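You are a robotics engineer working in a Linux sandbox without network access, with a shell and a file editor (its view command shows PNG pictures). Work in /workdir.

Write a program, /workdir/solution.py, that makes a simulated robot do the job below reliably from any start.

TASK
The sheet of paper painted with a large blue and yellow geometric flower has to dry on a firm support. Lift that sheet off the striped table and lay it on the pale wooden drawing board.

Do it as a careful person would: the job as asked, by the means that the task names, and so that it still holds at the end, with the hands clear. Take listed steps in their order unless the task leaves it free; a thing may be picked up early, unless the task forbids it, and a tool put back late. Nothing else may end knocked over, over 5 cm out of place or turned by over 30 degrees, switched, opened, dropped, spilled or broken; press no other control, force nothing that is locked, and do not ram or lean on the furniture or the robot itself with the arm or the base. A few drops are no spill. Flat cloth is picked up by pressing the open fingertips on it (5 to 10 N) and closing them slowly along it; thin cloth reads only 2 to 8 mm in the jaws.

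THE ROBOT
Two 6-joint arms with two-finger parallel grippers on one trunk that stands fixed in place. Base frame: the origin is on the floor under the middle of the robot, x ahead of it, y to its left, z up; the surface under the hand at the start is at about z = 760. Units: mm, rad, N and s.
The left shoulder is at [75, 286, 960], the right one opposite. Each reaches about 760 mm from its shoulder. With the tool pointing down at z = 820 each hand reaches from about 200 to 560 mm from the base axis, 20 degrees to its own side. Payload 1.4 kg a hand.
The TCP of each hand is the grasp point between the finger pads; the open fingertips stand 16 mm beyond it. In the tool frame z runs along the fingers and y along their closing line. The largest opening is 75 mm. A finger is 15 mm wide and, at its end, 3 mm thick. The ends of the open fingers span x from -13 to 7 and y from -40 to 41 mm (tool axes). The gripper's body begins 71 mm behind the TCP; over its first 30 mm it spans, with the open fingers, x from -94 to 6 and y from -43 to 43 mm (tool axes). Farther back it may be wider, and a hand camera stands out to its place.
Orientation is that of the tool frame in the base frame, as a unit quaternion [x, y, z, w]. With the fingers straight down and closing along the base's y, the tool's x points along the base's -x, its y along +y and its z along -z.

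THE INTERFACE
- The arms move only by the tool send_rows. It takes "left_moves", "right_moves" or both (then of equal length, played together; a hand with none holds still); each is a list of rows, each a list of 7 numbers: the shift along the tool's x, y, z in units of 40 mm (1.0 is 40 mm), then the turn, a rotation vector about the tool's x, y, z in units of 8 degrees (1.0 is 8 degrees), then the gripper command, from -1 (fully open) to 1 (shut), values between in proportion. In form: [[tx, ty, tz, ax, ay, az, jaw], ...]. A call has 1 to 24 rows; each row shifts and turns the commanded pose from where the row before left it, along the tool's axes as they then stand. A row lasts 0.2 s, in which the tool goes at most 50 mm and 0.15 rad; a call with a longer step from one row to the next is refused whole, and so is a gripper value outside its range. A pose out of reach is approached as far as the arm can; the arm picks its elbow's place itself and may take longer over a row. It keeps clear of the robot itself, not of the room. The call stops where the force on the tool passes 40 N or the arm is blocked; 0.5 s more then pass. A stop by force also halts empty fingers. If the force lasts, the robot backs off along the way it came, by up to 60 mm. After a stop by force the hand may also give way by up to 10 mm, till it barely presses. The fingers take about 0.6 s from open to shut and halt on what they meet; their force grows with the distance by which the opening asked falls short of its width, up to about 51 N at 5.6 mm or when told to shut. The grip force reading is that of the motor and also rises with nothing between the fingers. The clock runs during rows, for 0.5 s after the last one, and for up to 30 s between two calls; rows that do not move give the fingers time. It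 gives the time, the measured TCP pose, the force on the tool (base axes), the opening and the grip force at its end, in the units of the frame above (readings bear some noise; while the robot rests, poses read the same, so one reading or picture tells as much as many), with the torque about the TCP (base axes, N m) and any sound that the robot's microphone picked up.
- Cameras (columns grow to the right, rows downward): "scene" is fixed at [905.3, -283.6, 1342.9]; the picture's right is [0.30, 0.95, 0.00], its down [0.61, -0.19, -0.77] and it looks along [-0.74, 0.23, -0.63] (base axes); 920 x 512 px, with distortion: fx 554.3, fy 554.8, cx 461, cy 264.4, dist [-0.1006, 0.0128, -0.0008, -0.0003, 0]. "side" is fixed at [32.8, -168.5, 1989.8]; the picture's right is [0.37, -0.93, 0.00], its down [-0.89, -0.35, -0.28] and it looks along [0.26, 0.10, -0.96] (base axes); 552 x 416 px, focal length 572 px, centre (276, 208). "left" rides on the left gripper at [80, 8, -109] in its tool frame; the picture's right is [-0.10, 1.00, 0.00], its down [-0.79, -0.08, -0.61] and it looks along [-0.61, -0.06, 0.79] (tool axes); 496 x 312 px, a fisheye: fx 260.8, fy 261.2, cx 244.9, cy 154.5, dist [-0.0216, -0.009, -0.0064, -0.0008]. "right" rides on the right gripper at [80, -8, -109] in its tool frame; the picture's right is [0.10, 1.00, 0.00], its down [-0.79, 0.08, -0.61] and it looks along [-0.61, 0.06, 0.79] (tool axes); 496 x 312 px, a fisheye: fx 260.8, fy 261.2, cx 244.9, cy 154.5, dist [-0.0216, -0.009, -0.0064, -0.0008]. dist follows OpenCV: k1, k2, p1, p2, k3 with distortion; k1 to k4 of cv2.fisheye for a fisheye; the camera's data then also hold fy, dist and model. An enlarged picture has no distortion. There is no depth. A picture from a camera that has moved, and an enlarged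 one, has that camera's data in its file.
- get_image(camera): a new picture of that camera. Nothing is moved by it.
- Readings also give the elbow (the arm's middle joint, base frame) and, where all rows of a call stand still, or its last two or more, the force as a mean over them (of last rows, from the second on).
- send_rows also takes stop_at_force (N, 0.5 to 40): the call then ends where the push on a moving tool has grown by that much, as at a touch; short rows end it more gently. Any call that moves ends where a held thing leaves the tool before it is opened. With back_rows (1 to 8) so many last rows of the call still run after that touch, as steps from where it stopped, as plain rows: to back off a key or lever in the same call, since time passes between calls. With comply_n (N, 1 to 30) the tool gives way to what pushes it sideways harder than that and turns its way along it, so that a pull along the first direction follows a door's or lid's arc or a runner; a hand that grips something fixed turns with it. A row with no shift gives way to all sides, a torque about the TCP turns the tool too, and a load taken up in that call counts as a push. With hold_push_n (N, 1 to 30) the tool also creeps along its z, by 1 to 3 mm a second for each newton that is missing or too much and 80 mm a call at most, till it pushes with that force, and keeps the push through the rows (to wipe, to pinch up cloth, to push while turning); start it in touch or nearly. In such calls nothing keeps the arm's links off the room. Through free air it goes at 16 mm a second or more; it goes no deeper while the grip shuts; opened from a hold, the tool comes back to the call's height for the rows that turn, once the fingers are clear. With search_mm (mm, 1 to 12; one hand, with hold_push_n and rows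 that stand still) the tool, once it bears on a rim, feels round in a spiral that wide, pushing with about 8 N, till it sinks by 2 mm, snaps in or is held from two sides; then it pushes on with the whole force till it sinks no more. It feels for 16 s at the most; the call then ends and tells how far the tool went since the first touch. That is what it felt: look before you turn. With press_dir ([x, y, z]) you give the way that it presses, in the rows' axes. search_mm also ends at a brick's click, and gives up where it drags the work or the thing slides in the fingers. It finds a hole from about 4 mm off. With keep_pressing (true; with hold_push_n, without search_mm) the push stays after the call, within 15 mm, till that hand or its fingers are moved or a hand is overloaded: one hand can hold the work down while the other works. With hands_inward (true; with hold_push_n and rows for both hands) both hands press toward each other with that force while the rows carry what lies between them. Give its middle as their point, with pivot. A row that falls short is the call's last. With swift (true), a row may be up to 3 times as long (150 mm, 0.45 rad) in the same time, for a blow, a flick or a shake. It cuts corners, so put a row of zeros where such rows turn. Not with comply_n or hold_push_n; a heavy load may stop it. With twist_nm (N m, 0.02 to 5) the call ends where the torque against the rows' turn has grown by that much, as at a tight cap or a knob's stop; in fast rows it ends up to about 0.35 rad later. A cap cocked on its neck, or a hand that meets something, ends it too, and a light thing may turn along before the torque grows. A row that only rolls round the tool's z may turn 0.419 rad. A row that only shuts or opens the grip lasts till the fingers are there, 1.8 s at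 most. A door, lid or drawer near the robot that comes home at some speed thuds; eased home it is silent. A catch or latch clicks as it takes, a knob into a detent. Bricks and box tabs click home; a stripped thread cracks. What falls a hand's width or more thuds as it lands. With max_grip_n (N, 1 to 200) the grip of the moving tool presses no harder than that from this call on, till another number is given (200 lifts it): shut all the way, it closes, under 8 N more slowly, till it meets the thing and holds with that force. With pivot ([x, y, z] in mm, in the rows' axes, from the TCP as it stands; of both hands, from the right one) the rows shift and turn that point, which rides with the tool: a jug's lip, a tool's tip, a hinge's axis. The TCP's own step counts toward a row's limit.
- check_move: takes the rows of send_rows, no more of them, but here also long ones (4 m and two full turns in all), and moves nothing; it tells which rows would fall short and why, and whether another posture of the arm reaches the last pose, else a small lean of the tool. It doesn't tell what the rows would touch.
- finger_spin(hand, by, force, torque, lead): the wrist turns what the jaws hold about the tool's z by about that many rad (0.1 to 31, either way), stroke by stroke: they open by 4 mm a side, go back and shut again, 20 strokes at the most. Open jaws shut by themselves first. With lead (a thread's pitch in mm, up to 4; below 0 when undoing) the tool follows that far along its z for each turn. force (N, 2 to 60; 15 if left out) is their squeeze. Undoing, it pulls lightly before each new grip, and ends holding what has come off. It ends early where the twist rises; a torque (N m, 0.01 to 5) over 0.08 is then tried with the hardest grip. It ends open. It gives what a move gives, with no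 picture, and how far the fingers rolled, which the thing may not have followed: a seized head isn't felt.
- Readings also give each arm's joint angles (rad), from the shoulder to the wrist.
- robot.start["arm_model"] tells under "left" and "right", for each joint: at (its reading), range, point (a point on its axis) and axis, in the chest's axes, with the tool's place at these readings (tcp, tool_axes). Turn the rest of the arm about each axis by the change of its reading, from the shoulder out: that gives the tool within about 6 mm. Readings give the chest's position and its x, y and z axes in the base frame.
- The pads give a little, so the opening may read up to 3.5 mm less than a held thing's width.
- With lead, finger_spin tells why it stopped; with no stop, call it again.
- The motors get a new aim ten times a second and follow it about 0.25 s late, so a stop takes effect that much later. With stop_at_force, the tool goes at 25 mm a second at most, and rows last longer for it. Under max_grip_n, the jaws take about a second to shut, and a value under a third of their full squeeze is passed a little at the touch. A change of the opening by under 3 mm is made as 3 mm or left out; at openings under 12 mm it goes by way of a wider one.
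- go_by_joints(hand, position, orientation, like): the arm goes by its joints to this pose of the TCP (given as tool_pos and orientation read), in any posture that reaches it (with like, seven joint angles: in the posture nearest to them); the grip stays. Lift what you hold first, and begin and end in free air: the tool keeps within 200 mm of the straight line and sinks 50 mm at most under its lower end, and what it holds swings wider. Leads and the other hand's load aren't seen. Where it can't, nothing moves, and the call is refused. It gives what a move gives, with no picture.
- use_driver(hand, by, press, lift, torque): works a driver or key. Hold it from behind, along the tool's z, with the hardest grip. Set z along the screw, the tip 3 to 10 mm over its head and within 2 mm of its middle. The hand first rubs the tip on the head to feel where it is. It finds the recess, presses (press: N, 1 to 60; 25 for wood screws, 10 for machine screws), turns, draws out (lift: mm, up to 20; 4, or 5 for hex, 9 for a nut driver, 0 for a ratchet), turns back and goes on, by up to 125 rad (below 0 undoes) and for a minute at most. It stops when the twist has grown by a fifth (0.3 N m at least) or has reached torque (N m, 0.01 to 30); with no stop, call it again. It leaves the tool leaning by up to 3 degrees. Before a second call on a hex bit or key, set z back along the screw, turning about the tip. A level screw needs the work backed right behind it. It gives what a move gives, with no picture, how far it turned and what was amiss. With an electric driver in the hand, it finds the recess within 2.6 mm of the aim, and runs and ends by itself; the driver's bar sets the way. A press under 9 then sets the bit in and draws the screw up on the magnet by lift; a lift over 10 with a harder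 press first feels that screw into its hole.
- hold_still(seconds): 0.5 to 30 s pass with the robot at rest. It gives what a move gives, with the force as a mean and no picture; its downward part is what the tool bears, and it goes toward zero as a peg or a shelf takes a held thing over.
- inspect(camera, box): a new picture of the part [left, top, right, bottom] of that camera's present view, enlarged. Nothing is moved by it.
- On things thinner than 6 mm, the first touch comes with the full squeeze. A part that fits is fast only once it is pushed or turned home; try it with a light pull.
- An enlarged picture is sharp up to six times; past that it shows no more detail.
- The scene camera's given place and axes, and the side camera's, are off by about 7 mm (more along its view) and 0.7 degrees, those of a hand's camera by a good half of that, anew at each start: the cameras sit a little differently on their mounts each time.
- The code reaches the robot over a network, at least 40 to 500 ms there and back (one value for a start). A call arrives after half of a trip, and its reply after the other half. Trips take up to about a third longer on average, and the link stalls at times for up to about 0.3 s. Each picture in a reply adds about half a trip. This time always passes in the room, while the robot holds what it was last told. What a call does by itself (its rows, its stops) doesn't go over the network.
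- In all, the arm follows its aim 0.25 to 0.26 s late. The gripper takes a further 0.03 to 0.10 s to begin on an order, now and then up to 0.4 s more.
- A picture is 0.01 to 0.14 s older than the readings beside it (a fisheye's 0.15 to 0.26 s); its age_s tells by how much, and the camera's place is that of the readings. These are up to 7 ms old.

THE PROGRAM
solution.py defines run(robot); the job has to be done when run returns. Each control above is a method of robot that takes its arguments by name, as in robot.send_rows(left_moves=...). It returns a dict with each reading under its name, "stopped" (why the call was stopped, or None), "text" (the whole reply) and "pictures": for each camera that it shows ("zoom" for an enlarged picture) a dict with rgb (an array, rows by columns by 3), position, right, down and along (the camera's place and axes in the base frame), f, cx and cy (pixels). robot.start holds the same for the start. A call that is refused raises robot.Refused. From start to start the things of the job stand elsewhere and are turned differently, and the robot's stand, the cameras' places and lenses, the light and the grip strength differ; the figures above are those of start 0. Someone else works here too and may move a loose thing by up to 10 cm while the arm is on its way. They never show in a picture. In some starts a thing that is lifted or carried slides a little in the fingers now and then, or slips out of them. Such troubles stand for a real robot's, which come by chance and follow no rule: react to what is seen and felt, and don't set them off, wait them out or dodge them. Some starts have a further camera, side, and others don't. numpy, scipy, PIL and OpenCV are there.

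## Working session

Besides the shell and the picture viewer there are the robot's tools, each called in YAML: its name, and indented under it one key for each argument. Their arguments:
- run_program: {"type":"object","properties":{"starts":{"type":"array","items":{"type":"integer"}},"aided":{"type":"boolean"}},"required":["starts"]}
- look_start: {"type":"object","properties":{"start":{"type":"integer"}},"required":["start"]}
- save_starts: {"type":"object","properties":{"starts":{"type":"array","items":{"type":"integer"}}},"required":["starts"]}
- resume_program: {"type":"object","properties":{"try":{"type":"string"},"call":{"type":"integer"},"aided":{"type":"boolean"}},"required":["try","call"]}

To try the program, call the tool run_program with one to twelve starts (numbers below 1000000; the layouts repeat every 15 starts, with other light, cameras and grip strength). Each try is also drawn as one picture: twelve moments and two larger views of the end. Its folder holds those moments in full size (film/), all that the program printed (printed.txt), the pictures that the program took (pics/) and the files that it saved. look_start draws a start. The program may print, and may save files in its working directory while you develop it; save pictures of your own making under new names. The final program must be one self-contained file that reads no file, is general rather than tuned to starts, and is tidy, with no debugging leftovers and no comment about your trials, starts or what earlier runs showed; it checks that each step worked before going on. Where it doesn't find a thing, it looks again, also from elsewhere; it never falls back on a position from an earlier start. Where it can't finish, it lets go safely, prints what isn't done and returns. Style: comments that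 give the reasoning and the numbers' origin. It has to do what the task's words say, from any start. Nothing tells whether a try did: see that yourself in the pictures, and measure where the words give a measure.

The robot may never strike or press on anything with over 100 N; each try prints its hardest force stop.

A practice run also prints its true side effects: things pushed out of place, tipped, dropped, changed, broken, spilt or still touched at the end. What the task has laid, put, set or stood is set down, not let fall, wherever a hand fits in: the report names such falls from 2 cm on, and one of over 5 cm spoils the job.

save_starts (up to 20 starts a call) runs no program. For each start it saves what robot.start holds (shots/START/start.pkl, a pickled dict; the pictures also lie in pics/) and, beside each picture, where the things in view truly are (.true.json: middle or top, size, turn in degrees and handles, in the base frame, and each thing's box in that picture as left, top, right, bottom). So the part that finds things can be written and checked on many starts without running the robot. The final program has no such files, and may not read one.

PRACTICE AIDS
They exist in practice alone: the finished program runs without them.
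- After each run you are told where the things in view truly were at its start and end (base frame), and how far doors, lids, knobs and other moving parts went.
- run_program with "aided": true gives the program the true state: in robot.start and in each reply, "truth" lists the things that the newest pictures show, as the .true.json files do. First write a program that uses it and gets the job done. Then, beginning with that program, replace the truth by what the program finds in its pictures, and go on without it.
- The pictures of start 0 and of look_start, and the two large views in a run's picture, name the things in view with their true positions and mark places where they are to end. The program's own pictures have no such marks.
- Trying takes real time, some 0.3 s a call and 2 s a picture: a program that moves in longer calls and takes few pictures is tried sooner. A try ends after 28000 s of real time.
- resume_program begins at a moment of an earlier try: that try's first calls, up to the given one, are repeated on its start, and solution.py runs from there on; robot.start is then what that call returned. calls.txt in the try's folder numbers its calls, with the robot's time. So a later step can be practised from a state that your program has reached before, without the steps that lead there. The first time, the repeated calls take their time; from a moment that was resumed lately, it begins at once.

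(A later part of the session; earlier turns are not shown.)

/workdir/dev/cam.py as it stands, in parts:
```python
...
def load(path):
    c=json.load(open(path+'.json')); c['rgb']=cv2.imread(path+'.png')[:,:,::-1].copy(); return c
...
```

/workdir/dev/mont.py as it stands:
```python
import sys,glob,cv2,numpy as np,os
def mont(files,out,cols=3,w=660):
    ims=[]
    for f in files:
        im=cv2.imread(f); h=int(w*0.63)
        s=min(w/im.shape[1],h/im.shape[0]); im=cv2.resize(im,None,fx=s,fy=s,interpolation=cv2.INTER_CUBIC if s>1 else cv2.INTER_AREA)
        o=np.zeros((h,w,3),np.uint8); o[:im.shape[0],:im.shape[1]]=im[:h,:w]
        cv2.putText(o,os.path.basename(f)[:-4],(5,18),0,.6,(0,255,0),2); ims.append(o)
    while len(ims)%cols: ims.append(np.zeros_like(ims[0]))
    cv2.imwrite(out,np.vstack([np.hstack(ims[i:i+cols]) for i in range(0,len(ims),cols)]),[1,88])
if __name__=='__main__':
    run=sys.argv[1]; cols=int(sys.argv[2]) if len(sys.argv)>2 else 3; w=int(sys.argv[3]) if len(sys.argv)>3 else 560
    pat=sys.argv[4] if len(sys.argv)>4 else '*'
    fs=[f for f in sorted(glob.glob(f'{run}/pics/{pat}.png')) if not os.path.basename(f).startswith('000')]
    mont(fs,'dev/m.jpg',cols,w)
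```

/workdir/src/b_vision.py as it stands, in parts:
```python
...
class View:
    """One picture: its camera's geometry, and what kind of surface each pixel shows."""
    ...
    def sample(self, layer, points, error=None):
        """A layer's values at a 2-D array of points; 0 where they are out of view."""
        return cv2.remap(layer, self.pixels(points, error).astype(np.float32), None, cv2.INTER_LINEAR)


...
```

```bash
cd /workdir; for i in 1 2 3; do echo "=== e$i"; cat dev/e$i.py | head -40; done; for r in 002 003 004; do echo "=== $r"; cut -c1-220 runs/${r}_start7/printed.txt | head -30; done
```

```text
=== e1
def run(robot):
    H=Hand(robot,'right')
    P=truth(robot.start,'flower painting'); print(P)
    c=np.array(P['centre'])
    r=H.go(n=3); print(r['text'])
    H.go(n=3)
    R=tool_R(10,20,0)
    g=np.array([c[0]-50,c[1],760.])
    tip=lambda p,R:p-R@np.array([-3,0,16.])
    H.go(tip(g+[0,0,120],R),R)
    robot.get_image(camera='right'); r=robot.inspect(camera='scene',box=[170,300,400,500]); print(r['text'])
    H.go(tip(g+[0,0,25],R),R,jaw=-0.4)
    robot.get_image(camera='right')
    r=H.go(tip(g+[0,0,-15],R),R,step=4,stop_at_force=5); print(r['text'])
    r=H.go(n=4,hold_push_n=7); print(r['text'])
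    r=robot.get_image(camera='right'); print(truth(r,'flower painting'))
    r=H.go(jaw=1,n=16,hold_push_n=7); print(r['text'])
    r=robot.get_image(camera='right'); print(truth(r,'flower painting'))
    robot.inspect(camera='scene',box=[170,300,400,500])
    r=H.go(H.p+[0,0,60],step=10); print(r['text'])
    r=robot.get_image(camera='right'); print(truth(r,'flower painting'))
    robot.inspect(camera='scene',box=[170,300,400,500])
    r=H.go(H.p+[0,0,-50],step=10)
    r=H.go(jaw=-0.6,n=8)
    r=H.go(H.p+[0,0,100],step=10)
    r=robot.get_image(camera='right'); print(truth(r,'flower painting'))
    robot.inspect(camera='scene',box=[170,300,400,500])
=== e2
def unit(v): return v/np.linalg.norm(v)
def servo(H,p,R=None,k=3):
    H.go(p,R)
    for i in range(k):
        e=p-H.pose()[0]
        if np.linalg.norm(e)<1.5: break
        H.go(H.p+e)
def pic(robot,t):
    r=robot.get_image(camera='right'); P=truth(r,'flower painting'); print('##',t,P and (P['centre'],P['own_corners'],P['top_z'],P['lies_open'])); return P
def attempt(robot,H,g,yaw,pitch,jaw,depth,name):
    print('=====',name,g)
    R=tool_R(yaw,pitch,0)
    tip=lambda p:p-R@np.array([7,0,16.])
    H.go(tip(g+[0,0,50]),R,jaw=jaw)
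    servo(H,tip(g+[0,0,14]))
    p=H.p.copy()
    for d in np.arange(15,depth+1,10): H.go(p-[0,0,d],n=4)
    pic(robot,'pressed')
    for j in (jaw+(1-jaw)*.33,jaw+(1-jaw)*.66,1):
        H.go(jaw=j,n=8); pic(robot,'closing')
    robot.inspect(camera='scene',box=[170,300,400,500])
    H.go(p+[0,0,40],step=10)
    P=pic(robot,'lifted'); robot.inspect(camera='scene',box=[170,300,400,500])
    H.go(p,step=10); H.go(jaw=-1,n=8); H.go(p+[0,0,60])
    return pic(robot,'released')
def run(robot):
    H=Hand(robot,'right')
    P=truth(robot.start,'flower painting')
    C=np.array(P['own_corners']); C[:,2]=760
    u=unit(C[0]-C[1]); n=np.array([u[1],-u[0],0]); yaw=np.degrees(np.arctan2(n[1],n[0]))
    P=attempt(robot,H,(C[0]+C[1])/2+n*4,yaw,20,-1,55,'along near edge')
    C=np.array(P['own_corners']); C[:,2]=760
    u=unit(C[0]-C[1]); n=np.array([u[1],-u[0],0]); yaw=np.degrees(np.arctan2(n[1],n[0]))
    P=attempt(robot,H,C[0]+n*30-u*20,yaw,20,-1,45,'across left edge')
=== e3
def run(robot):
    H=Hand(robot,'right')
    C,u,n,yaw=frame(truth(robot.start,'flower painting'))
    g=(C[0]+C[1])/2+n*8
    R=tool_R(yaw,38,0); tip=lambda p:p-R@np.array([7,0,16.])
    H.go(tip(g+[0,0,60]),R); H.servo(tip(g+[0,0,18]))
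    pic(robot,'graze'); robot.inspect(camera='right',box=[100,90,250,184]); robot.inspect(camera='right',box=[280,100,430,194])
    R=tool_R(yaw,20,0,1.5)
    H.servo(tip(g+[0,0,14]),R)
    p=tip(g+[0,0,2])
    for w in (71,67,60):
        H.go(*H.loaded(p,R,np.array([0,0,-3.])),n=4)
        H.go(*H.loaded(p,R,np.array([0,0,-13.])),n=6)
        pic(robot,'pressed')
        H.go(jaw=jaw_of(w),n=5); pic(robot,'closed %d'%w); robot.inspect(camera='right',box=[150,70,350,196])
        H.go(p+[0,0,25],R,n=6); H.go(jaw=-1); pic(robot,'released');robot.inspect(camera='right',box=[150,50,350,176])
    pickle.dump(LOG,open('log.pkl','wb'))
=== 002
{'name': 'flower painting', 'centre': [543.0, -70.0, 761.0], 'corners': [[620.0, -150.0, 762.0], [614.0, 15.0, 762.0], [464.0, 12.0, 762.0], [475.0, -156.0, 763.0]], 'top_z': 763.0, 'own_corners': [[464.0, 12.0, 762.0], 
 t 1.4 cmd [319.1 -97.3 923.6] meas [319.2 -97.3 923.6] dR [0. 0. 0.] F [0.4, 1.3, -0.4] T [-0.01, -0.01, -0.01] w 74.9 0.1 stop None []
clock: 1.4
left_tool_pos: [295.1, 156.2, 1010.1]
left_orientation: [-0.001, 1.0, -0.003, 0.0]
left_ft_force: [0.9, 0.4, 0.4]
left_mean force: [0.33, 0.11, 0.22]
left_ft_torque: [0.02, -0.02, 0.02]
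left_grip_width: 74.9
left_gripper_force: 0.1
left_joint angles: [0.473, 0.162, 0.0, 1.531, 1.445, 1.566, 0.475]
left_elbow: [116.1, 271.1, 1221.1]
right_tool_pos: [319.2, -97.3, 923.6]
right_orientation: [-0.001, 1.0, 0.006, 0.002]
right_ft_force: [0.4, 1.3, -0.4]
right_mean force: [0.1, 0.04, -0.01]
right_ft_torque: [-0.01, -0.01, -0.01]
right_grip_width: 74.9
right_gripper_force: 0.1
right_joint angles: [0.586, 0.363, 0.0, 1.616, 1.152, 1.562, 0.585]
right_elbow: [155.0, -237.0, 1206.9]
right joints allow a turn about the tool's z of: [1.396, -2.793]
chest position: [0.2, 0.0, 959.9]
chest axes: [[1.0, 0.0, 0.0], [0.0, 1.0, 0.0], [0.0, 0.0, 1.0]]
 t 3.0 cmd [319.1 -97.3 923.6] meas [319.2 -97.3 923.6] dR [0. 0. 0.] F [0.6, 0.5, 1.2] T [-0.02, -0.01, 0.01] w 74.9 0.0 stop None []
 t 4.9 cmd [484.8 -71.4 894. ] meas [481.9 -69.4 896.9] dR [0.4 0.1 0.1] F [-10.1, -4.5, -2.0] T [0.04, -0.02, -0.03] w 74.9 0.1 stop None []
2.45 times; it has an f, cx and cy of its own
 t 7.5 cmd [484.8 -71.4 799. ] meas [486.2 -66.6 807.1] dR [ 0.6 -0.5  0. ] F [-0.3, 0.0, 1.4] T [0.0, 0.13, -0.07] w 52.8 0.0 stop None []
 t 9.9 cmd [484.8 -71.4 759. ] meas [484.1 -67.  791.6] dR [0.4 0.  0.1] F [0.2, 0.4, -0.2] T [-0.02, 0.0, -0.02] w 52.8 0.0 stop stopped in row 5 (right hand): the force on the tool changed by as much as was asked; the 
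clock: 9.9
=== 003
===== along near edge [473.49145321 -71.73865485 760.        ]
 t 2.0 cmd [474.6 -71.7 827.4] meas [471.7 -69.5 831. ] dR [ 0.3  0.2 -0.1] F [-4.6, -1.9, 0.7] T [0.02, 0.07, -0.05] w 74.9 0.1 stop None []
 t 3.4 cmd [474.6 -71.7 791.4] meas [476.  -66.8 799.4] dR [ 0.6 -0.5 -0. ] F [1.7, 1.5, 1.6] T [0.0, 0.09, -0.02] w 74.9 0.1 stop None []
 t 4.5 cmd [473.2 -76.5 783.5] meas [473.5 -72.2 789.9] dR [ 0.5 -0.4  0.1] F [0.8, 0.8, 0.7] T [0.01, 0.05, -0.01] w 74.9 0.0 stop None []
 t 5.7 cmd [474.3 -76.  785. ] meas [473.5 -72.6 789.5] dR [ 0.5 -0.3  0.1] F [-3.6, -1.3, 0.0] T [0.05, -0.02, -0.05] w 74.9 0.1 stop None []
 t 6.8 cmd [475.4 -75.1 786.9] meas [474.5 -72.1 790.8] dR [ 0.4 -0.3  0. ] F [-4.5, -3.1, 0.7] T [0.05, 0.0, -0.03] w 74.9 0.0 stop None []
 t 8.6 cmd [475.4 -75.1 771.9] meas [477.6 -70.2 783.8] dR [ 0.7 -0.8 -0. ] F [0.3, -0.4, 3.2] T [0.02, 0.07, 0.02] w 74.9 0.0 stop None []
 t 10.3 cmd [475.4 -75.1 761.9] meas [481.  -68.2 782.6] dR [ 1.2 -1.6  0.1] F [-1.1, -0.5, 6.3] T [0.04, 0.08, -0.01] w 74.9 0.0 stop None []
 t 12.0 cmd [475.4 -75.1 751.9] meas [485.1 -65.6 781.9] dR [ 1.8 -2.6  0.2] F [-1.1, 0.2, 9.2] T [0.13, 0.14, 0.01] w 74.9 0.1 stop None []
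 t 13.7 cmd [475.4 -75.1 741.9] meas [488.8 -62.8 781.2] dR [ 2.6 -3.5  0.2] F [-2.8, -1.9, 12.1] T [0.14, 0.14, -0.01] w 74.9 0.0 stop None []
 t 15.5 cmd [475.4 -75.1 731.9] meas [490.3 -62.5 780.1] dR [ 2.7 -3.7  0.2] F [-7.1, -4.1, 16.3] T [-0.07, 0.23, -0.05] w 74.9 0.1 stop None []
## pressed ([558.0, -62.0, 761.0], [[481.0, 22.0, 761.0], [489.0, -147.0, 762.0], [634.0, -143.0, 761.0], [631.0, 22.0, 762.0]], 762.0, 0.0)
 t 19.2 cmd [475.4 -75.1 731.9] meas [498.5 -59.6 786.4] dR [ 2.8 -5.8  0.3] F [0.1, 0.3, 0.2] T [-0.01, -0.01, 0.03] w 49.6 0.1 stop stopped in row 8 (right hand): the held thing left the tool; the commanded pose is now
## closing ([566.0, -61.0, 764.0], [[488.0, 20.0, 761.0], [495.0, -144.0, 762.0], [640.0, -143.0, 760.0], [638.0, 22.0, 761.0]], 773.0, 0.0)
 t 22.9 cmd [475.4 -75.1 731.9] meas [499.5 -58.5 785.7] dR [ 3.1 -6.3  0.4] F [1.6, 0.6, 2.0] T [-0.02, 0.1, -0.01] w 24.6 1.0 stop None []
## closing ([568.0, -60.0, 763.0], [[492.0, 24.0, 771.0], [496.0, -142.0, 772.0], [641.0, -143.0, 767.0], [642.0, 22.0, 766.0]], 772.0, 0.0)
 t 29.0 cmd [475.4 -75.1 731.9] meas [500.6 -58.3 787.1] dR [ 3.  -6.3  0.2] F [-0.8, 0.4, 1.3] T [-0.02, 0.02, 0.01] w 0.0 42.3 stop None []
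## closing ([568.0, -60.0, 762.0], [[493.0, 24.0, 770.0], [497.0, -142.0, 771.0], [642.0, -143.0, 764.0], [643.0, 22.0, 762.0]], 771.0, 0.0)
 t 33.1 cmd [475.4 -75.1 826.9] meas [485.5 -66.7 865. ] dR [ 2.1 -4.4  0.4] F [4.8, 2.4, -2.3] T [0.01, -0.04, 0.06] w 0.0 43.3 stop None []
## lifted ([563.0, -61.0, 764.0], [[485.0, 20.0, 761.0], [493.0, -145.0, 762.0], [638.0, -143.0, 760.0], [635.0, 22.0, 761.0]], 772.0, 0.0)
 t 36.0 cmd [475.4 -75.1 786.9] meas [493.1 -62.4 842.3] dR [ 3.  -5.9  0.4] F [-0.7, 0.2, 1.2] T [-0.03, 0.02, 0.01] w 0.0 44.0 stop None []
 t 38.7 cmd [475.4 -75.1 786.9] meas [492.4 -62.6 840.1] dR [ 2.8 -5.8  0.4] F [-0.1, -0.5, 1.0] T [-0.01, -0.02, 0.01] w 74.9 0.1 stop None []
 t 39.9 cmd [475.4 -75.1 846.9] meas [484.  -68.  886.7] dR [ 2.2 -4.7  0.5] F [-5.2, -3.3, -2.8] T [0.05, -0.05, 0.0] w 74.9 0.0 stop None []
## released ([563.0, -61.0, 764.0], [[485.0, 20.0, 761.0], [493.0, -145.0, 762.0], [638.0, -143.0, 760.0], [635.0, 22.0, 761.0]], 772.0, 0.0)
===== across left edge [515.93335954   1.47630524 760.        ]
 t 42.0 cmd [517.    1.5 827.4] meas [532.   12.1 890.5] dR [ 3.7 -6.4  0.5] F [-11.8, -9.4, -2.3] T [0.1, -0.03, 0.08] w 74.9 0.0 stop None []
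 t 43.3 cmd [517.    1.5 791.4] meas [530.5  11.4 847.2] dR [ 2.5 -4.8  0.3] F [-3.5, -3.8, -1.5] T [0.01, 0.06, 0.06] w 74.9 0.0 stop None []
 t 44.7 cmd [503.6  -8.3 735.7] meas [523.3   6.1 785.6] dR [ 2.5 -4.8  0.3] F [10.8, 7.1, 0.9] T [-0.12, 0.1, 0.0] w 74.9 0.1 stop None []
 t 45.9 cmd [497.3 -12.9 741.5] meas [5.152e+02 6.000e-01 7.875e+02] dR [ 2.3 -4.6  0.4] F [8.8, 5.8, -0.7] T [-0.05, 0.06, 0.01] w 74.9 0.1 stop None []
 t 47.1 cmd [499.2 -12.  745.4] meas [5.151e+02 4.000e-01 7.895e+02] dR [ 2.2 -4.4  0.4] F [-0.1, -0.3, -1.9] T [0.04, 0.03, 0.0] w 74.9 0.0 stop None []
=== 004
 t 2.1 cmd [473.2 -71.8 836.9] meas [472.4 -66.8 842.9] dq [  6.  -9. -13.  16.  -7.  11.] F [-0.8, 0.0, 2.8] T [0.04, 0.12, -0.01] w 74.9 0.1 
 t 3.4 cmd [473.2 -71.8 794.9] meas [473.9 -66.  802.1] dq [  6. -12.  -9.   9.  -7.   7.] F [-0.9, 0.3, 3.9] T [-0.01, 0.1, -0.02] w 74.9 0.1 
 t 4.5 cmd [472.4 -77.5 787.7] meas [472.7 -72.8 793.2] dq [  4. -10.  -5.   5.  -8.   4.] F [-3.4, -2.2, 1.3] T [0.11, -0.02, 0.01] w 74.9 0.0 
 t 5.9 cmd [472.9 -76.5 789.5] meas [472.7 -74.4 793. ] dq [ 2. -9.  0. -0. -3.  0.] F [-4.8, -3.3, 0.2] T [0.02, -0.02, 0.0] w 74.9 0.0 
 t 7.0 cmd [473.3 -73.8 791.4] meas [472.7 -72.5 794. ] dq [ 3. -7.  6. -4.  1. -3.] F [1.0, 1.1, -0.6] T [-0.01, -0.03, 0.02] w 74.9 0.0 
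## graze ([543.0, -70.0, 761.0], [[464.0, 12.0, 762.0], [475.0, -156.0, 763.0], [620.0, -150.0, 762.0], [614.0, 15.0, 762.0]], 763.0, 0.0)
 t 10.2 cmd [478.6 -71.9 791.4] meas [477.7 -69.9 795.4] dq [  5. -12.   7.  -4.   1.  -2.] F [-7.3, -3.4, 0.4] T [0.01, -0.12, -0.04] w 74.9 0.0 
 t 11.4 cmd [479.5 -73.8 787.4] meas [478.6 -71.7 791.4] dq [  4. -11.   5.   1.  -0.  -1.] F [-7.0, -4.8, 1.4] T [-0.02, -0.01, 0.02] w 74.9 0.1 
 t 13.1 cmd [470.2 -76.4 768.8] meas [476.5 -71.9 782.7] dq [  1. -23. -13.   6.   1.   1.] F [2.2, 2.4, 5.0] T [0.14, 0.09, -0.03] w 74.9 0.0 
 t 15.2 cmd [440.5 -92.6 736.2] meas [474.5 -71.7 779.8] dq [ -1. -75. -43. -34. -11.   7.] F [-0.5, -0.8, 12.4] T [0.23, 0.12, 0.0] w 74.9 0.1 
## pressed ([543.0, -70.0, 761.0], [[464.0, 12.0, 761.0], [475.0, -157.0, 762.0], [620.0, -150.0, 762.0], [614.0, 15.0, 762.0]], 762.0, 0.0)
 t 18.6 cmd [440.5 -92.6 736.2] meas [474.  -70.2 779.5] dq [ -1. -73. -46. -33. -18.   8.] F [-1.6, -1.1, 11.9] T [0.13, 0.17, -0.01] w 69.4 1.7 
## closed 71 ([543.0, -70.0, 761.0], [[463.0, 11.0, 761.0], [475.0, -157.0, 762.0], [620.0, -150.0, 761.0], [613.0, 15.0, 762.0]], 762.0, 0.0)
 t 22.3 cmd [478.6 -71.9 804.4] meas [473.9 -73.1 793.7] dq [-1. 24. -1.  4. -8.  5.] F [1.5, 0.4, -2.3] T [0.06, 0.02, -0.04] w 69.1 0.1 
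 t 23.6 cmd [478.6 -71.9 804.4] meas [476.2 -72.2 797.3] dq [-1. 17. -1.  0. -3.  5.] F [3.0, 2.0, -1.1] T [0.04, 0.05, 0.0] w 74.9 0.1 
## released ([538.0, -72.0, 761.0], [[455.0, 6.0, 762.0], [475.0, -162.0, 763.0], [619.0, -148.0, 762.0], [605.0, 16.0, 762.0]], 763.0, 0.0)
 t 26.6 cmd [470.2 -76.4 768.8] meas [475.3 -72.5 783. ] dq [ -1. -25. -12.  10.  -3.   3.] F [2.6, 1.0, 4.1] T [0.11, 0.12, 0.0] w 74.9 0.1 
 t 28.7 cmd [440.6 -92.6 736.2] meas [473.9 -72.8 779.7] dq [ -4. -77. -41. -31. -13.   5.] F [0.1, -1.3, 12.6] T [0.26, 0.13, 0.01] w 74.9 0.2 
## pressed ([538.0, -72.0, 761.0], [[455.0, 6.0, 762.0], [475.0, -162.0, 762.0], [619.0, -148.0, 762.0], [605.0, 17.0, 762.0]], 762.0, 0.0)
 t 36.6 cmd [440.6 -92.6 736.2] meas [473.6 -70.1 779.5] dq [ -1. -75. -41. -36. -18.  10.] F [-1.1, -1.1, 13.2] T [0.1, 0.19, 0.02] w 66.6 3.4 
## closed 67 ([538.0, -73.0, 761.0], [[455.0, 5.0, 761.0], [475.0, -163.0, 762.0], [620.0, -149.0, 761.0], [605.0, 16.0, 762.0]], 762.0, 0.0)
 t 39.9 cmd [478.6 -71.9 804.4] meas [474.  -74.2 793.9] dq [ -4.  24.   1.   4. -10.   5.] F [-0.5, -0.4, -3.4] T [0.08, -0.02, -0.01] w 65.9 0.1 
 t 41.0 cmd [478.6 -71.9 804.4] meas [474.9 -73.8 795.6] dq [-2. 20. -1.  5. -3.  5.] F [0.2, -0.6, -2.8] T [0.06, -0.02, 0.01] w 74.9 0.0 
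## released ([534.0, -75.0, 761.0], [[448.0, -2.0, 762.0], [476.0, -168.0, 763.0], [619.0, -147.0, 762.0], [597.0, 17.0, 762.0]], 763.0, 0.0)
 t 43.9 cmd [470.2 -76.4 768.8] meas [475.9 -73.  782.5] dq [ -1. -23. -13.  12.  -5.   3.] F [-5.1, -3.4, 4.5] T [0.16, 0.02, 0.07] w 74.9 0.0 
 t 46.0 cmd [440.6 -92.6 736.2] meas [474.4 -72.4 779.9] dq [ -2. -75. -43. -31.  -8.   8.] F [2.0, 0.9, 14.1] T [0.42, 0.14, 0.07] w 74.6 0.0 
## pressed ([535.0, -74.0, 761.0], [[449.0, -1.0, 761.0], [477.0, -167.0, 763.0], [620.0, -146.0, 762.0], [598.0, 18.0, 762.0]], 763.0, 0.0)
 t 53.6 cmd [440.6 -92.6 736.2] meas [474.2 -70.6 779.7] dq [ -2. -75. -41. -36. -20.   8.] F [-1.8, -1.2, 12.3] T [-0.02, 0.12, 0.0] w 60.2 4.1 
## closed 60 ([535.0, -76.0, 761.0], [[448.0, -3.0, 761.0], [477.0, -169.0, 762.0], [620.0, -148.0, 762.0], [597.0, 16.0, 762.0]], 762.0, 0.0)
 t 56.5 cmd [477.1 -68.9 783.9] meas [477.1 -68.9 783.9] dq [-0.  2. -2.  0. -1. -0.] F [0.7, -0.6, 0.5] T [0.05, -0.09, -0.02] w 59.5 0.1 stopped in row 3 (right hand): the held thing left the tool; the commanded pose i
```

```bash
cd /workdir; ls runs/015_start7/pics | grep -v json; cut -c1-250 runs/015_start7/printed.txt; python3 dev/mont.py runs/015_start7 4 480
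```

```text
000_left.png
000_right.png
000_scene.png
000_side.png
001_zoom.png
004_right.png
013_zoom.png
014_right.png
017_zoom.png
019_zoom.png
021_zoom.png
024_zoom.png
026_zoom.png
028_zoom.png
031_zoom.png
034_zoom.png
036_zoom.png
038_zoom.png
041_zoom.png
043_zoom.png
044_right.png
 t 3.1 cmd [ 489.8 -148.   852.9] meas [ 487.1 -147.9  855.9] dq [  4. -13.   6.   5.   9. -10.] F [-2.7, 0.6, 1.2] T [-0.13, 0.03, 0.03] w 49.9 0.1 
 t 4.4 cmd [ 481.8 -147.3  806.9] meas [ 484.4 -146.1  813.5] dq [  2. -10.  -9.   7.  -1.  -1.] F [-0.6, -0.5, 2.5] T [-0.02, 0.06, 0.0] w 49.9 0.1 
true tip [ 469.58461321 -162.30744534  788.60024276] read [ 469.79117293 -159.79520137  789.25080144] [-2.14802153  2.63139748 -1.86110093]
 t 11.2 cmd [560.8 -57.3 857.4] meas [558.6 -57.7 862. ] dq [  5. -12.   9.  -0.   6.   6.] F [-2.3, 1.6, 0.9] T [0.02, 0.08, 0.06] w 16.0 0.1 
 t 12.5 cmd [558.9 -49.2 788.9] meas [566.3 -65.  822.3] dq [ 10. -40. -18. -23.  -8.   2.] F [-3.0, 0.2, 6.9] T [-0.23, 0.18, -0.08] w 16.0 0.1 
B t 14.8 cmd [538.9 -33.4 738. ] meas [555.8 -53.7 777.2] dq [  7. -41. -20. -62.   2.  -7.] F [-5.7, 4.2, 7.1] T [-0.1, -0.02, -0.06] w 15.7 0.0 
 t 16.9 cmd [ 482.4 -148.1  792.8] meas [ 485.8 -148.2  792.6] dq [  2.   6. -10.  -2.  13.   7.] F [5.6, 1.2, -1.5] T [0.02, 0.11, 0.02] w 49.9 0.0 
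touch t 18.0 cmd [ 482.4 -148.1  789.8] meas [ 485.7 -147.9  792.1] dq [  2.  -1. -12.   5.  13.   7.] F [3.8, 0.0, -0.5] T [-0.01, 0.08, -0.02] w 49.9 0.1 
touch t 19.2 cmd [ 482.4 -148.1  786.8] meas [ 485.7 -148.1  791. ] dq [  2.  -6. -11.   8.  13.   7.] F [0.9, 0.7, 1.8] T [-0.08, 0.1, -0.08] w 49.9 0.3 
## touch ([[466.0, 12.0, 762.0], [476.0, -156.0, 763.0], [621.0, -150.0, 762.0], [616.0, 15.0, 762.0]], 763.0)
goal [ 471.87958938 -161.06525367  763.87125189]
gap -6.525018627102882 lat 0.24230216471869412
B t 22.4 cmd [528.7 -52.  742.6] meas [553.  -58.4 777.5] dq [-12. -30. -18. -66.  29. -19.] F [-0.1, 1.4, 5.1] T [-0.04, -0.04, -0.09] w 15.7 0.0 
## 0 ([[465.0, 12.0, 762.0], [476.0, -156.0, 763.0], [621.0, -150.0, 762.0], [616.0, 15.0, 762.0]], 763.0)
gap -6.525018627102882 lat 0.24230216471869412
B t 24.5 cmd [525.9 -54.3 741.6] meas [550.2 -60.3 777.8] dq [-13. -34. -17. -61.  29. -18.] F [-1.3, 2.5, 3.5] T [-0.02, -0.05, -0.06] w 15.7 0.0 
## 1 ([[462.0, 9.0, 762.0], [475.0, -160.0, 763.0], [620.0, -151.0, 762.0], [612.0, 14.0, 762.0]], 763.0)
gap -2.8584398931978665 lat -1.6434868977364625
B t 26.6 cmd [521.9 -51.1 740.8] meas [549.  -61.1 777.7] dq [-11. -23. -30. -72.  31. -18.] F [4.1, -1.8, 4.2] T [-0.04, 0.06, -0.04] w 15.7 0.0 
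## 2 ([[460.0, 8.0, 762.0], [475.0, -161.0, 763.0], [619.0, -151.0, 762.0], [610.0, 14.0, 762.0]], 763.0)
gap -2.106644253599931 lat -2.3028830732497356
B t 28.7 cmd [518.9 -49.  741.9] meas [545.6 -60.2 778. ] dq [ -9. -24. -20. -93.  30. -23.] F [3.2, -2.5, 2.9] T [0.04, -0.01, 0.03] w 15.7 0.0 
## 3 ([[455.0, 6.0, 762.0], [473.0, -162.0, 763.0], [617.0, -149.0, 762.0], [605.0, 15.0, 762.0]], 763.0)
gap -0.036056262975449706 lat -1.4586879695671373
B t 30.6 cmd [518.7 -56.8 738.5] meas [544.7 -60.9 777.6] dq [-15. -42. -12. -64.  36. -17.] F [-2.6, 4.7, 5.5] T [-0.03, -0.11, -0.06] w 15.7 0.1 
## pre ([[454.0, 6.0, 762.0], [473.0, -162.0, 762.0], [617.0, -149.0, 762.0], [604.0, 16.0, 762.0]], 762.0)
A 12 t 33.3 cmd [ 474.8 -157.8  787.4] meas [ 480.6 -154.3  796.1] dq [  3.  -6. -21.  10. -11.   1.] F [2.8, 0.1, 2.1] T [-0.19, 0.07, -0.02] w 49.9 0.1 
   tip moved -2.0075335836561594 0.2548084476867631 2.423349646580732
## 12 ([[454.0, 6.0, 762.0], [473.0, -162.0, 763.0], [617.0, -149.0, 762.0], [604.0, 16.0, 762.0]], 763.0)
A 24 t 36.0 cmd [ 466.2 -162.4  779.6] meas [ 474.6 -159.4  798.7] dq [ -5. -30. -17.   9. -35.   5.] F [0.6, -3.3, 7.3] T [-0.32, 0.26, -0.08] w 49.6 0.1 
   tip moved -3.3107700191822507 -1.53957605071288 2.9607994188398834
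## 24 ([[453.0, 5.0, 762.0], [472.0, -163.0, 764.0], [617.0, -149.0, 762.0], [603.0, 15.0, 762.0]], 764.0)
A 34 t 38.8 cmd [ 462.7 -165.7  779.6] meas [ 469.3 -163.5  800.4] dq [ -7. -38. -14.  11. -46.  -0.] F [-3.4, -1.5, 9.8] T [-0.28, 0.17, -0.11] w 49.6 0.1 
   tip moved -4.432720191393211 -2.883509536235289 4.029229443899112
## 34 ([[453.0, 4.0, 762.0], [473.0, -164.0, 766.0], [617.0, -149.0, 762.0], [602.0, 15.0, 762.0]], 766.0)
B s=4 t 40.9 cmd [516.  -60.6 741.1] meas [541.1 -65.9 777.8] dq [-13. -31. -27. -45.  40. -18.] F [1.1, 1.6, 4.1] T [-0.01, 0.0, -0.02] w 15.7 0.1 
## 4 ([[449.0, -1.0, 762.0], [471.0, -168.0, 769.0], [614.0, -153.0, 762.0], [598.0, 11.0, 762.0]], 769.0)
B s=8 t 43.1 cmd [514.5 -63.8 741.4] meas [538.3 -69.  777.4] dq [-12. -34. -13. -63.  36. -17.] F [-0.7, 2.9, 4.7] T [-0.01, 0.02, -0.05] w 15.7 0.1 
## 8 ([[446.0, -5.0, 762.0], [469.0, -172.0, 772.0], [612.0, -156.0, 761.0], [596.0, 8.0, 762.0]], 772.0)
B s=14 t 45.2 cmd [510.2 -67.3 739.8] meas [533.9 -73.9 777.6] dq [-10. -40.  -8. -69.  39. -17.] F [-1.6, 4.5, 5.8] T [-0.04, -0.06, -0.06] w 15.7 0.1 
## 14 ([[441.0, -11.0, 763.0], [466.0, -177.0, 776.0], [609.0, -160.0, 761.0], [590.0, 4.0, 762.0]], 776.0)
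B s=20 t 47.4 cmd [507.3 -73.4 742.7] meas [530.5 -77.7 777.6] dq [-13. -36. -12. -57.  36. -21.] F [-2.6, 4.5, 3.9] T [-0.04, -0.09, -0.02] w 15.7 0.0 
## 20 ([[438.0, -14.0, 763.0], [463.0, -180.0, 778.0], [605.0, -164.0, 761.0], [587.0, 0.0, 762.0]], 778.0)
## end ([522.0, -90.0, 763.0], [[438.0, -14.0, 763.0], [462.0, -180.0, 778.0], [605.0, -164.0, 761.0], [587.0, 0.0, 762.0]], 778.0, 0.0)
```

View /workdir/dev/m.jpg

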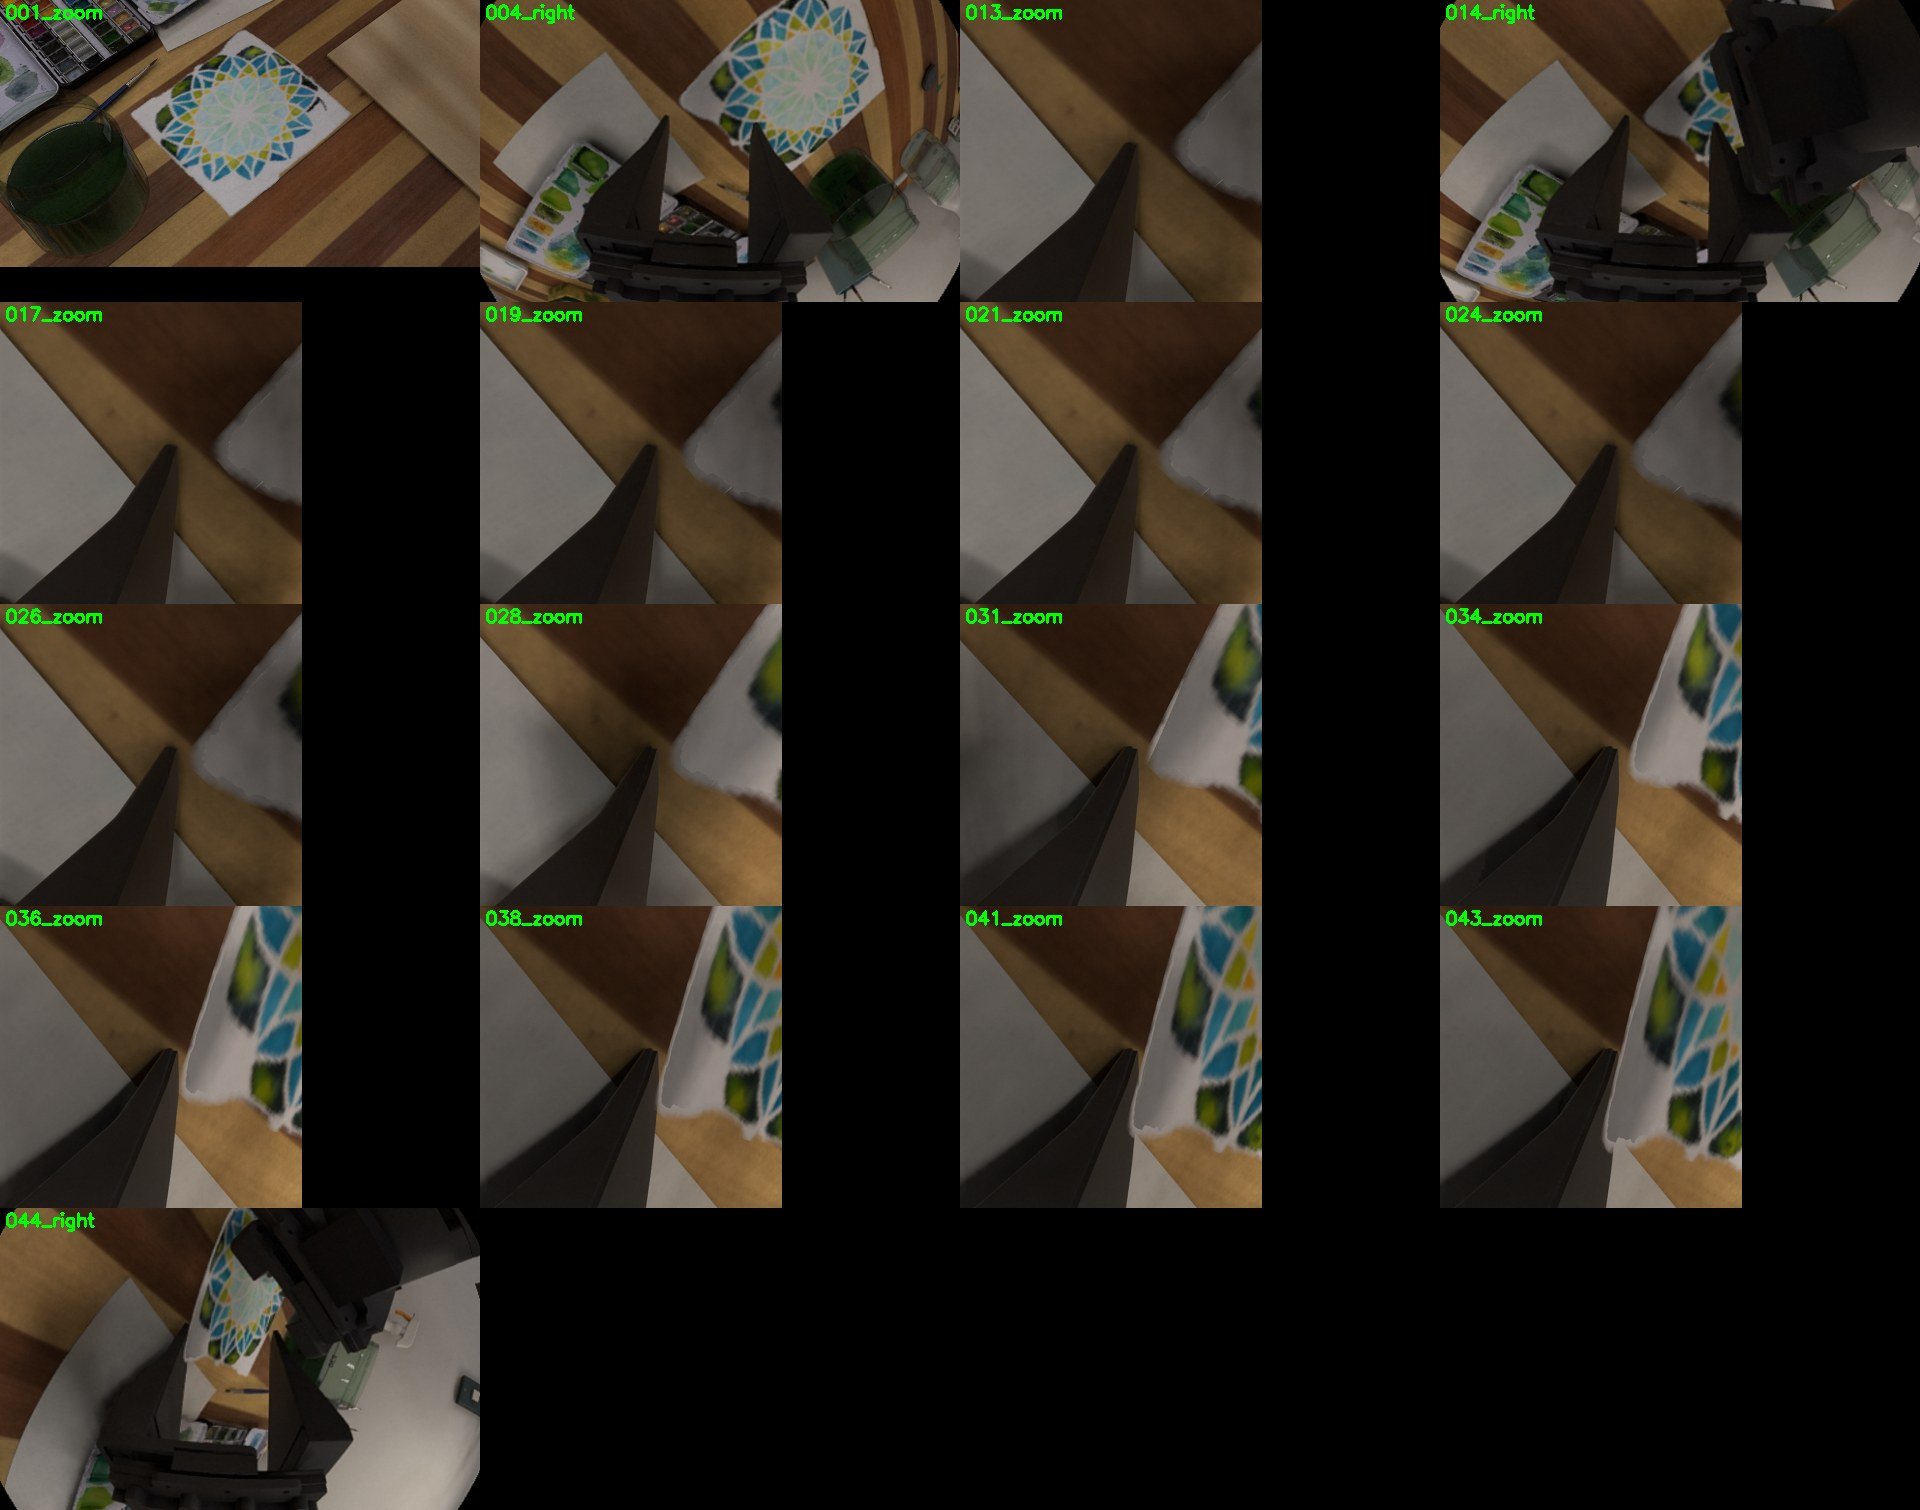

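```bash
cd /workdir; cat runs/015_start7/pics/013_zoom.json; echo; cat runs/015_start7/pics/004_right.json; echo; head -20 runs/015_start7/calls.txt | cut -c1-200; python3 -c "
import pickle,numpy as np
S=pickle.load(open('shots/7/start.pkl','rb'))
print(S.keys()); print(S['arm_model']['right']); print(S['arm_model']['left'])
import cv2
print(cv2.imread('runs/015_start7/pics/013_zoom.png').shape)
"; cat dev/k2.py
```

```text
{"position": [389.7, -135.1, 886.1], "right": [0.5004, 0.7698, 0.3962], "down": [0.4841, -0.6282, 0.609], "along": [0.7177, -0.113, -0.6871], "f": 1064.3, "cx": 495.3, "cy": 381.7, "age_s": 0.239}
{"position": [394.2, -127.4, 913.2], "right": [0.5422, 0.7695, 0.3374], "down": [0.5044, -0.6192, 0.6019], "along": [0.6721, -0.1562, -0.7239], "f": 260.8, "cx": 244.9, "cy": 154.5, "fy": 261.2, "dist": [-0.0216, -0.009, -0.0064, -0.0008], "model": "fisheye", "age_s": 0.237}
1 0.3 s inspect
2 3.1 s send_rows
3 4.4 s send_rows
4 5.0 s get_image
5 11.2 s send_rows
6 12.5 s send_rows
7 14.8 s send_rows
8 16.9 s send_rows
9 18.0 s send_rows
10 19.2 s send_rows
11 19.6 s inspect
12 20.1 s get_image
13 22.4 s send_rows
14 22.9 s inspect
15 24.5 s send_rows
16 24.9 s inspect
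17 26.6 s send_rows
18 27.0 s inspect
19 28.7 s send_rows
20 29.0 s inspect
dict_keys(['stopped', 'text', 'clock', 'left_tool_pos', 'left_orientation', 'left_ft_force', 'left_ft_torque', 'left_grip_width', 'left_gripper_force', 'left_joint angles', 'left_elbow', 'right_tool_pos', 'right_orientation', 'right_ft_force', 'right_ft_torque', 'right_grip_width', 'right_gripper_force', 'right_joint angles', 'right_elbow', 'chest position', 'chest axes', 'pictures', 'arm_model'])
{'at': [0.58661, 0.36338, 0.0, 1.61687, 1.15192, 1.56259, 0.58416], 'range': [[-2.58309, 3.01942], [-1.53589, 2.05949], [0.0, 0.0], [0.03491, 3.05433], [-1.53589, 1.53589], [0.03491, 3.10669], [-2.05949, 2.05949]], 'point': [[60.0, -300.0, -40.9], [76.6, -288.9, 0.0], [76.6, -288.9, 0.0], [154.8, -237.0, 246.8], [361.9, -99.3, 204.3], [395.4, -77.1, 130.6], [362.6, -98.6, 95.0]], 'axis': [[0.0, 0.0, 1.0], [-0.5535, 0.8328, 0.0], [0.0, 0.0, 0.0], [-0.5535, 0.8328, 0.0], [-0.5535, 0.8328, 0.0], [-0.8328, -0.5535, -0.0094], [0.0033, 0.0121, -0.9999]], 'slides': [False, False, False, False, False, False, False], 'tcp': [319.0, -97.1, -36.2], 'tool_axes': [[-1.0, -0.0024, -0.0033], [-0.0024, 0.9999, 0.0121], [0.0033, 0.0121, -0.9999]]}
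{'at': [0.47368, 0.16214, 0.0, 1.53065, 1.44548, 1.56539, 0.47421], 'range': [[-2.58309, 3.01942], [-1.53589, 2.05949], [0.0, 0.0], [0.03491, 3.05433], [-1.53589, 1.53589], [0.03491, 3.10669], [-2.05949, 2.05949]], 'point': [[60.0, 300.0, -40.9], [77.8, 290.9, 0.0], [77.8, 290.9, 0.0], [115.7, 271.4, 260.5], [338.6, 157.2, 290.3], [374.0, 139.1, 216.4], [338.9, 156.8, 181.0]], 'axis': [[0.0, 0.0, -1.0], [0.4562, 0.8899, 0.0], [0.0, 0.0, 0.0], [0.4562, 0.8899, 0.0], [0.4562, 0.8899, 0.0], [0.8899, -0.4562, 0.0034], [-0.0006, 0.0063, 1.0]], 'slides': [False, False, False, False, False, False, False], 'tcp': [294.9, 156.0, 50.0], 'tool_axes': [[-1.0, -0.0006, -0.0005], [-0.0006, 1.0, -0.0063], [0.0006, -0.0063, -1.0]]}
(496, 496, 3)
exec(open('dev/lib1.py').read())
S=pickle.load(open('shots/7/start.pkl','rb'))
KR,KL=Kin(S,'right'),Kin(S,'left')
print(KR.rng)
def best(K,p,R):
    b=None
    for q6 in (-1.5,0,1.5):
        q0=K.at.copy(); q0[5]=q6
        q,e=K.ik(p,R,q0); q,e=K.ik(p,R,q)
        if b is None or e<b[1]-.1: b=(q,e)
    return b
for c in ((473,-156),(523,-206),(573,-156),(640,-156)):
  for roll in (90,-90):
    for hd in (55,70):
      for p in (25,40,55):
        R=tool_R(hd,p,roll); T=np.array([1,-np.sign(roll)*22,16.])
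        q,e=best(KR,np.array([*c,762.])-R@T,R); print(c,roll,hd,p,q.round(2),round(e,1))
for c in ((537,-22),(587,-72),(637,-22),(700,-22)):
  for roll in (0,90,-90):
    for hd in (0,-30):
      for p in (25,35,45):
        R=tool_R(hd,p,roll); T=np.array([1,0,16.])
        q,e=best(KL,np.array([*c,762.])-R@T,R); print('B',c,roll,hd,p,q.round(2),round(e,1))
```

```bash
cd /workdir; grep -h -o "stopped in row.*" runs/*/printed.txt | sed 's/row [0-9]*/row N/' | sort | uniq -c | cut -c1-400; grep -h "SHORT" runs/*/printed.txt | cut -c1-500; grep -h -A12 "^clock: 9.9" runs/002_start7/printed.txt | head -5; grep -h -i "held thing" runs/*/printed.txt | cut -c1-60,170-520 | head
```

```text
      1 stopped in row N (right hand): the force on the tool changed by as much as was asked; the commanded pose now lies on the row's line, as far along as the tool got
      1 stopped in row N (right hand): the force on the tool changed by as much as was asked; the commanded pose now lies on the row's line, as far along as the tool got []
      4 stopped in row N (right hand): the force on the tool passed its limit at 40 N (the readings are from after the stop); the commanded pose is now the measured one
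      1 stopped in row N (right hand): the held thing left the tool; the commanded pose is now the measured one
      2 stopped in row N (right hand): the held thing left the tool; the commanded pose is now the measured one []
clock: 9.9
left_tool_pos: [295.1, 156.2, 1010.0]
left_orientation: [-0.001, 1.0, -0.003, 0.0]
left_ft_force: [-0.3, 0.4, 0.3]
left_ft_torque: [0.03, 0.01, 0.02]
 t 19.2 cmd [475.4 -75.1 731.9] meas [498.5 -59.6 786.4] dR held thing left the tool; the commanded pose is now the measured one []
 t 57.5 cmd [499.2 -12.  700.4] meas [533.5   9.6 786.8] dR ld thing left the tool; the commanded pose is now the measured one []
 t 56.5 cmd [477.1 -68.9 783.9] meas [477.1 -68.9 783.9] dq  the held thing left the tool; the commanded pose is now the measured one
```

```bash
cd /workdir; cat > dev/t3.py <<'EOF'
exec(open('src/a_head.py').read()+open('src/b_vision.py').read())
import pickle,json
def load(run,name):
    p=json.load(open(f'runs/{run}/pics/{name}.json')); p['rgb']=cv2.imread(f'runs/{run}/pics/{name}.png')[...,::-1]; return p
def plane(v,p,R,w):
    y,z=np.meshgrid(np.arange(-20,15,.125),np.arange(20,-50,-.25))
    pts=np.dstack([0*y+6.5,y-w/2,z+16])
    return v.sample(v.rgb,p+pts@R.T)
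ims=[]
L=pickle.load(open('runs/015_start7/log.pkl','rb'))
r=[e[3] for e in L if abs(e[3]['clock']-19.2)<.1][0]
p=np.array(r['right_tool_pos']);R=Rotation.from_quat(r['right_orientation']).as_matrix()
for n in ('013_zoom','014_right'):
    ims.append(plane(View(load('015_start7',n),True),p,R,50))
for s in range(12):
    S=pickle.load(open(f'shots/{s}/start.pkl','rb'))
    ims.append(plane(View(S['pictures']['right'],True),np.array(S['right_tool_pos']),Rotation.from_quat(S['right_orientation']).as_matrix(),75))
out=[]
for im in ims:
    im=np.clip(im*1.8,0,255).astype(np.uint8)[...,::-1].copy()
    cv2.drawMarker(im,(160,80),(0,255,0),0,14,1); out.append(im)
cv2.imwrite('dev/m.jpg',np.vstack([np.hstack(out[:7]),np.hstack(out[7:])]))
EOF
python3 dev/t3.py
```

```text
(no output)
```

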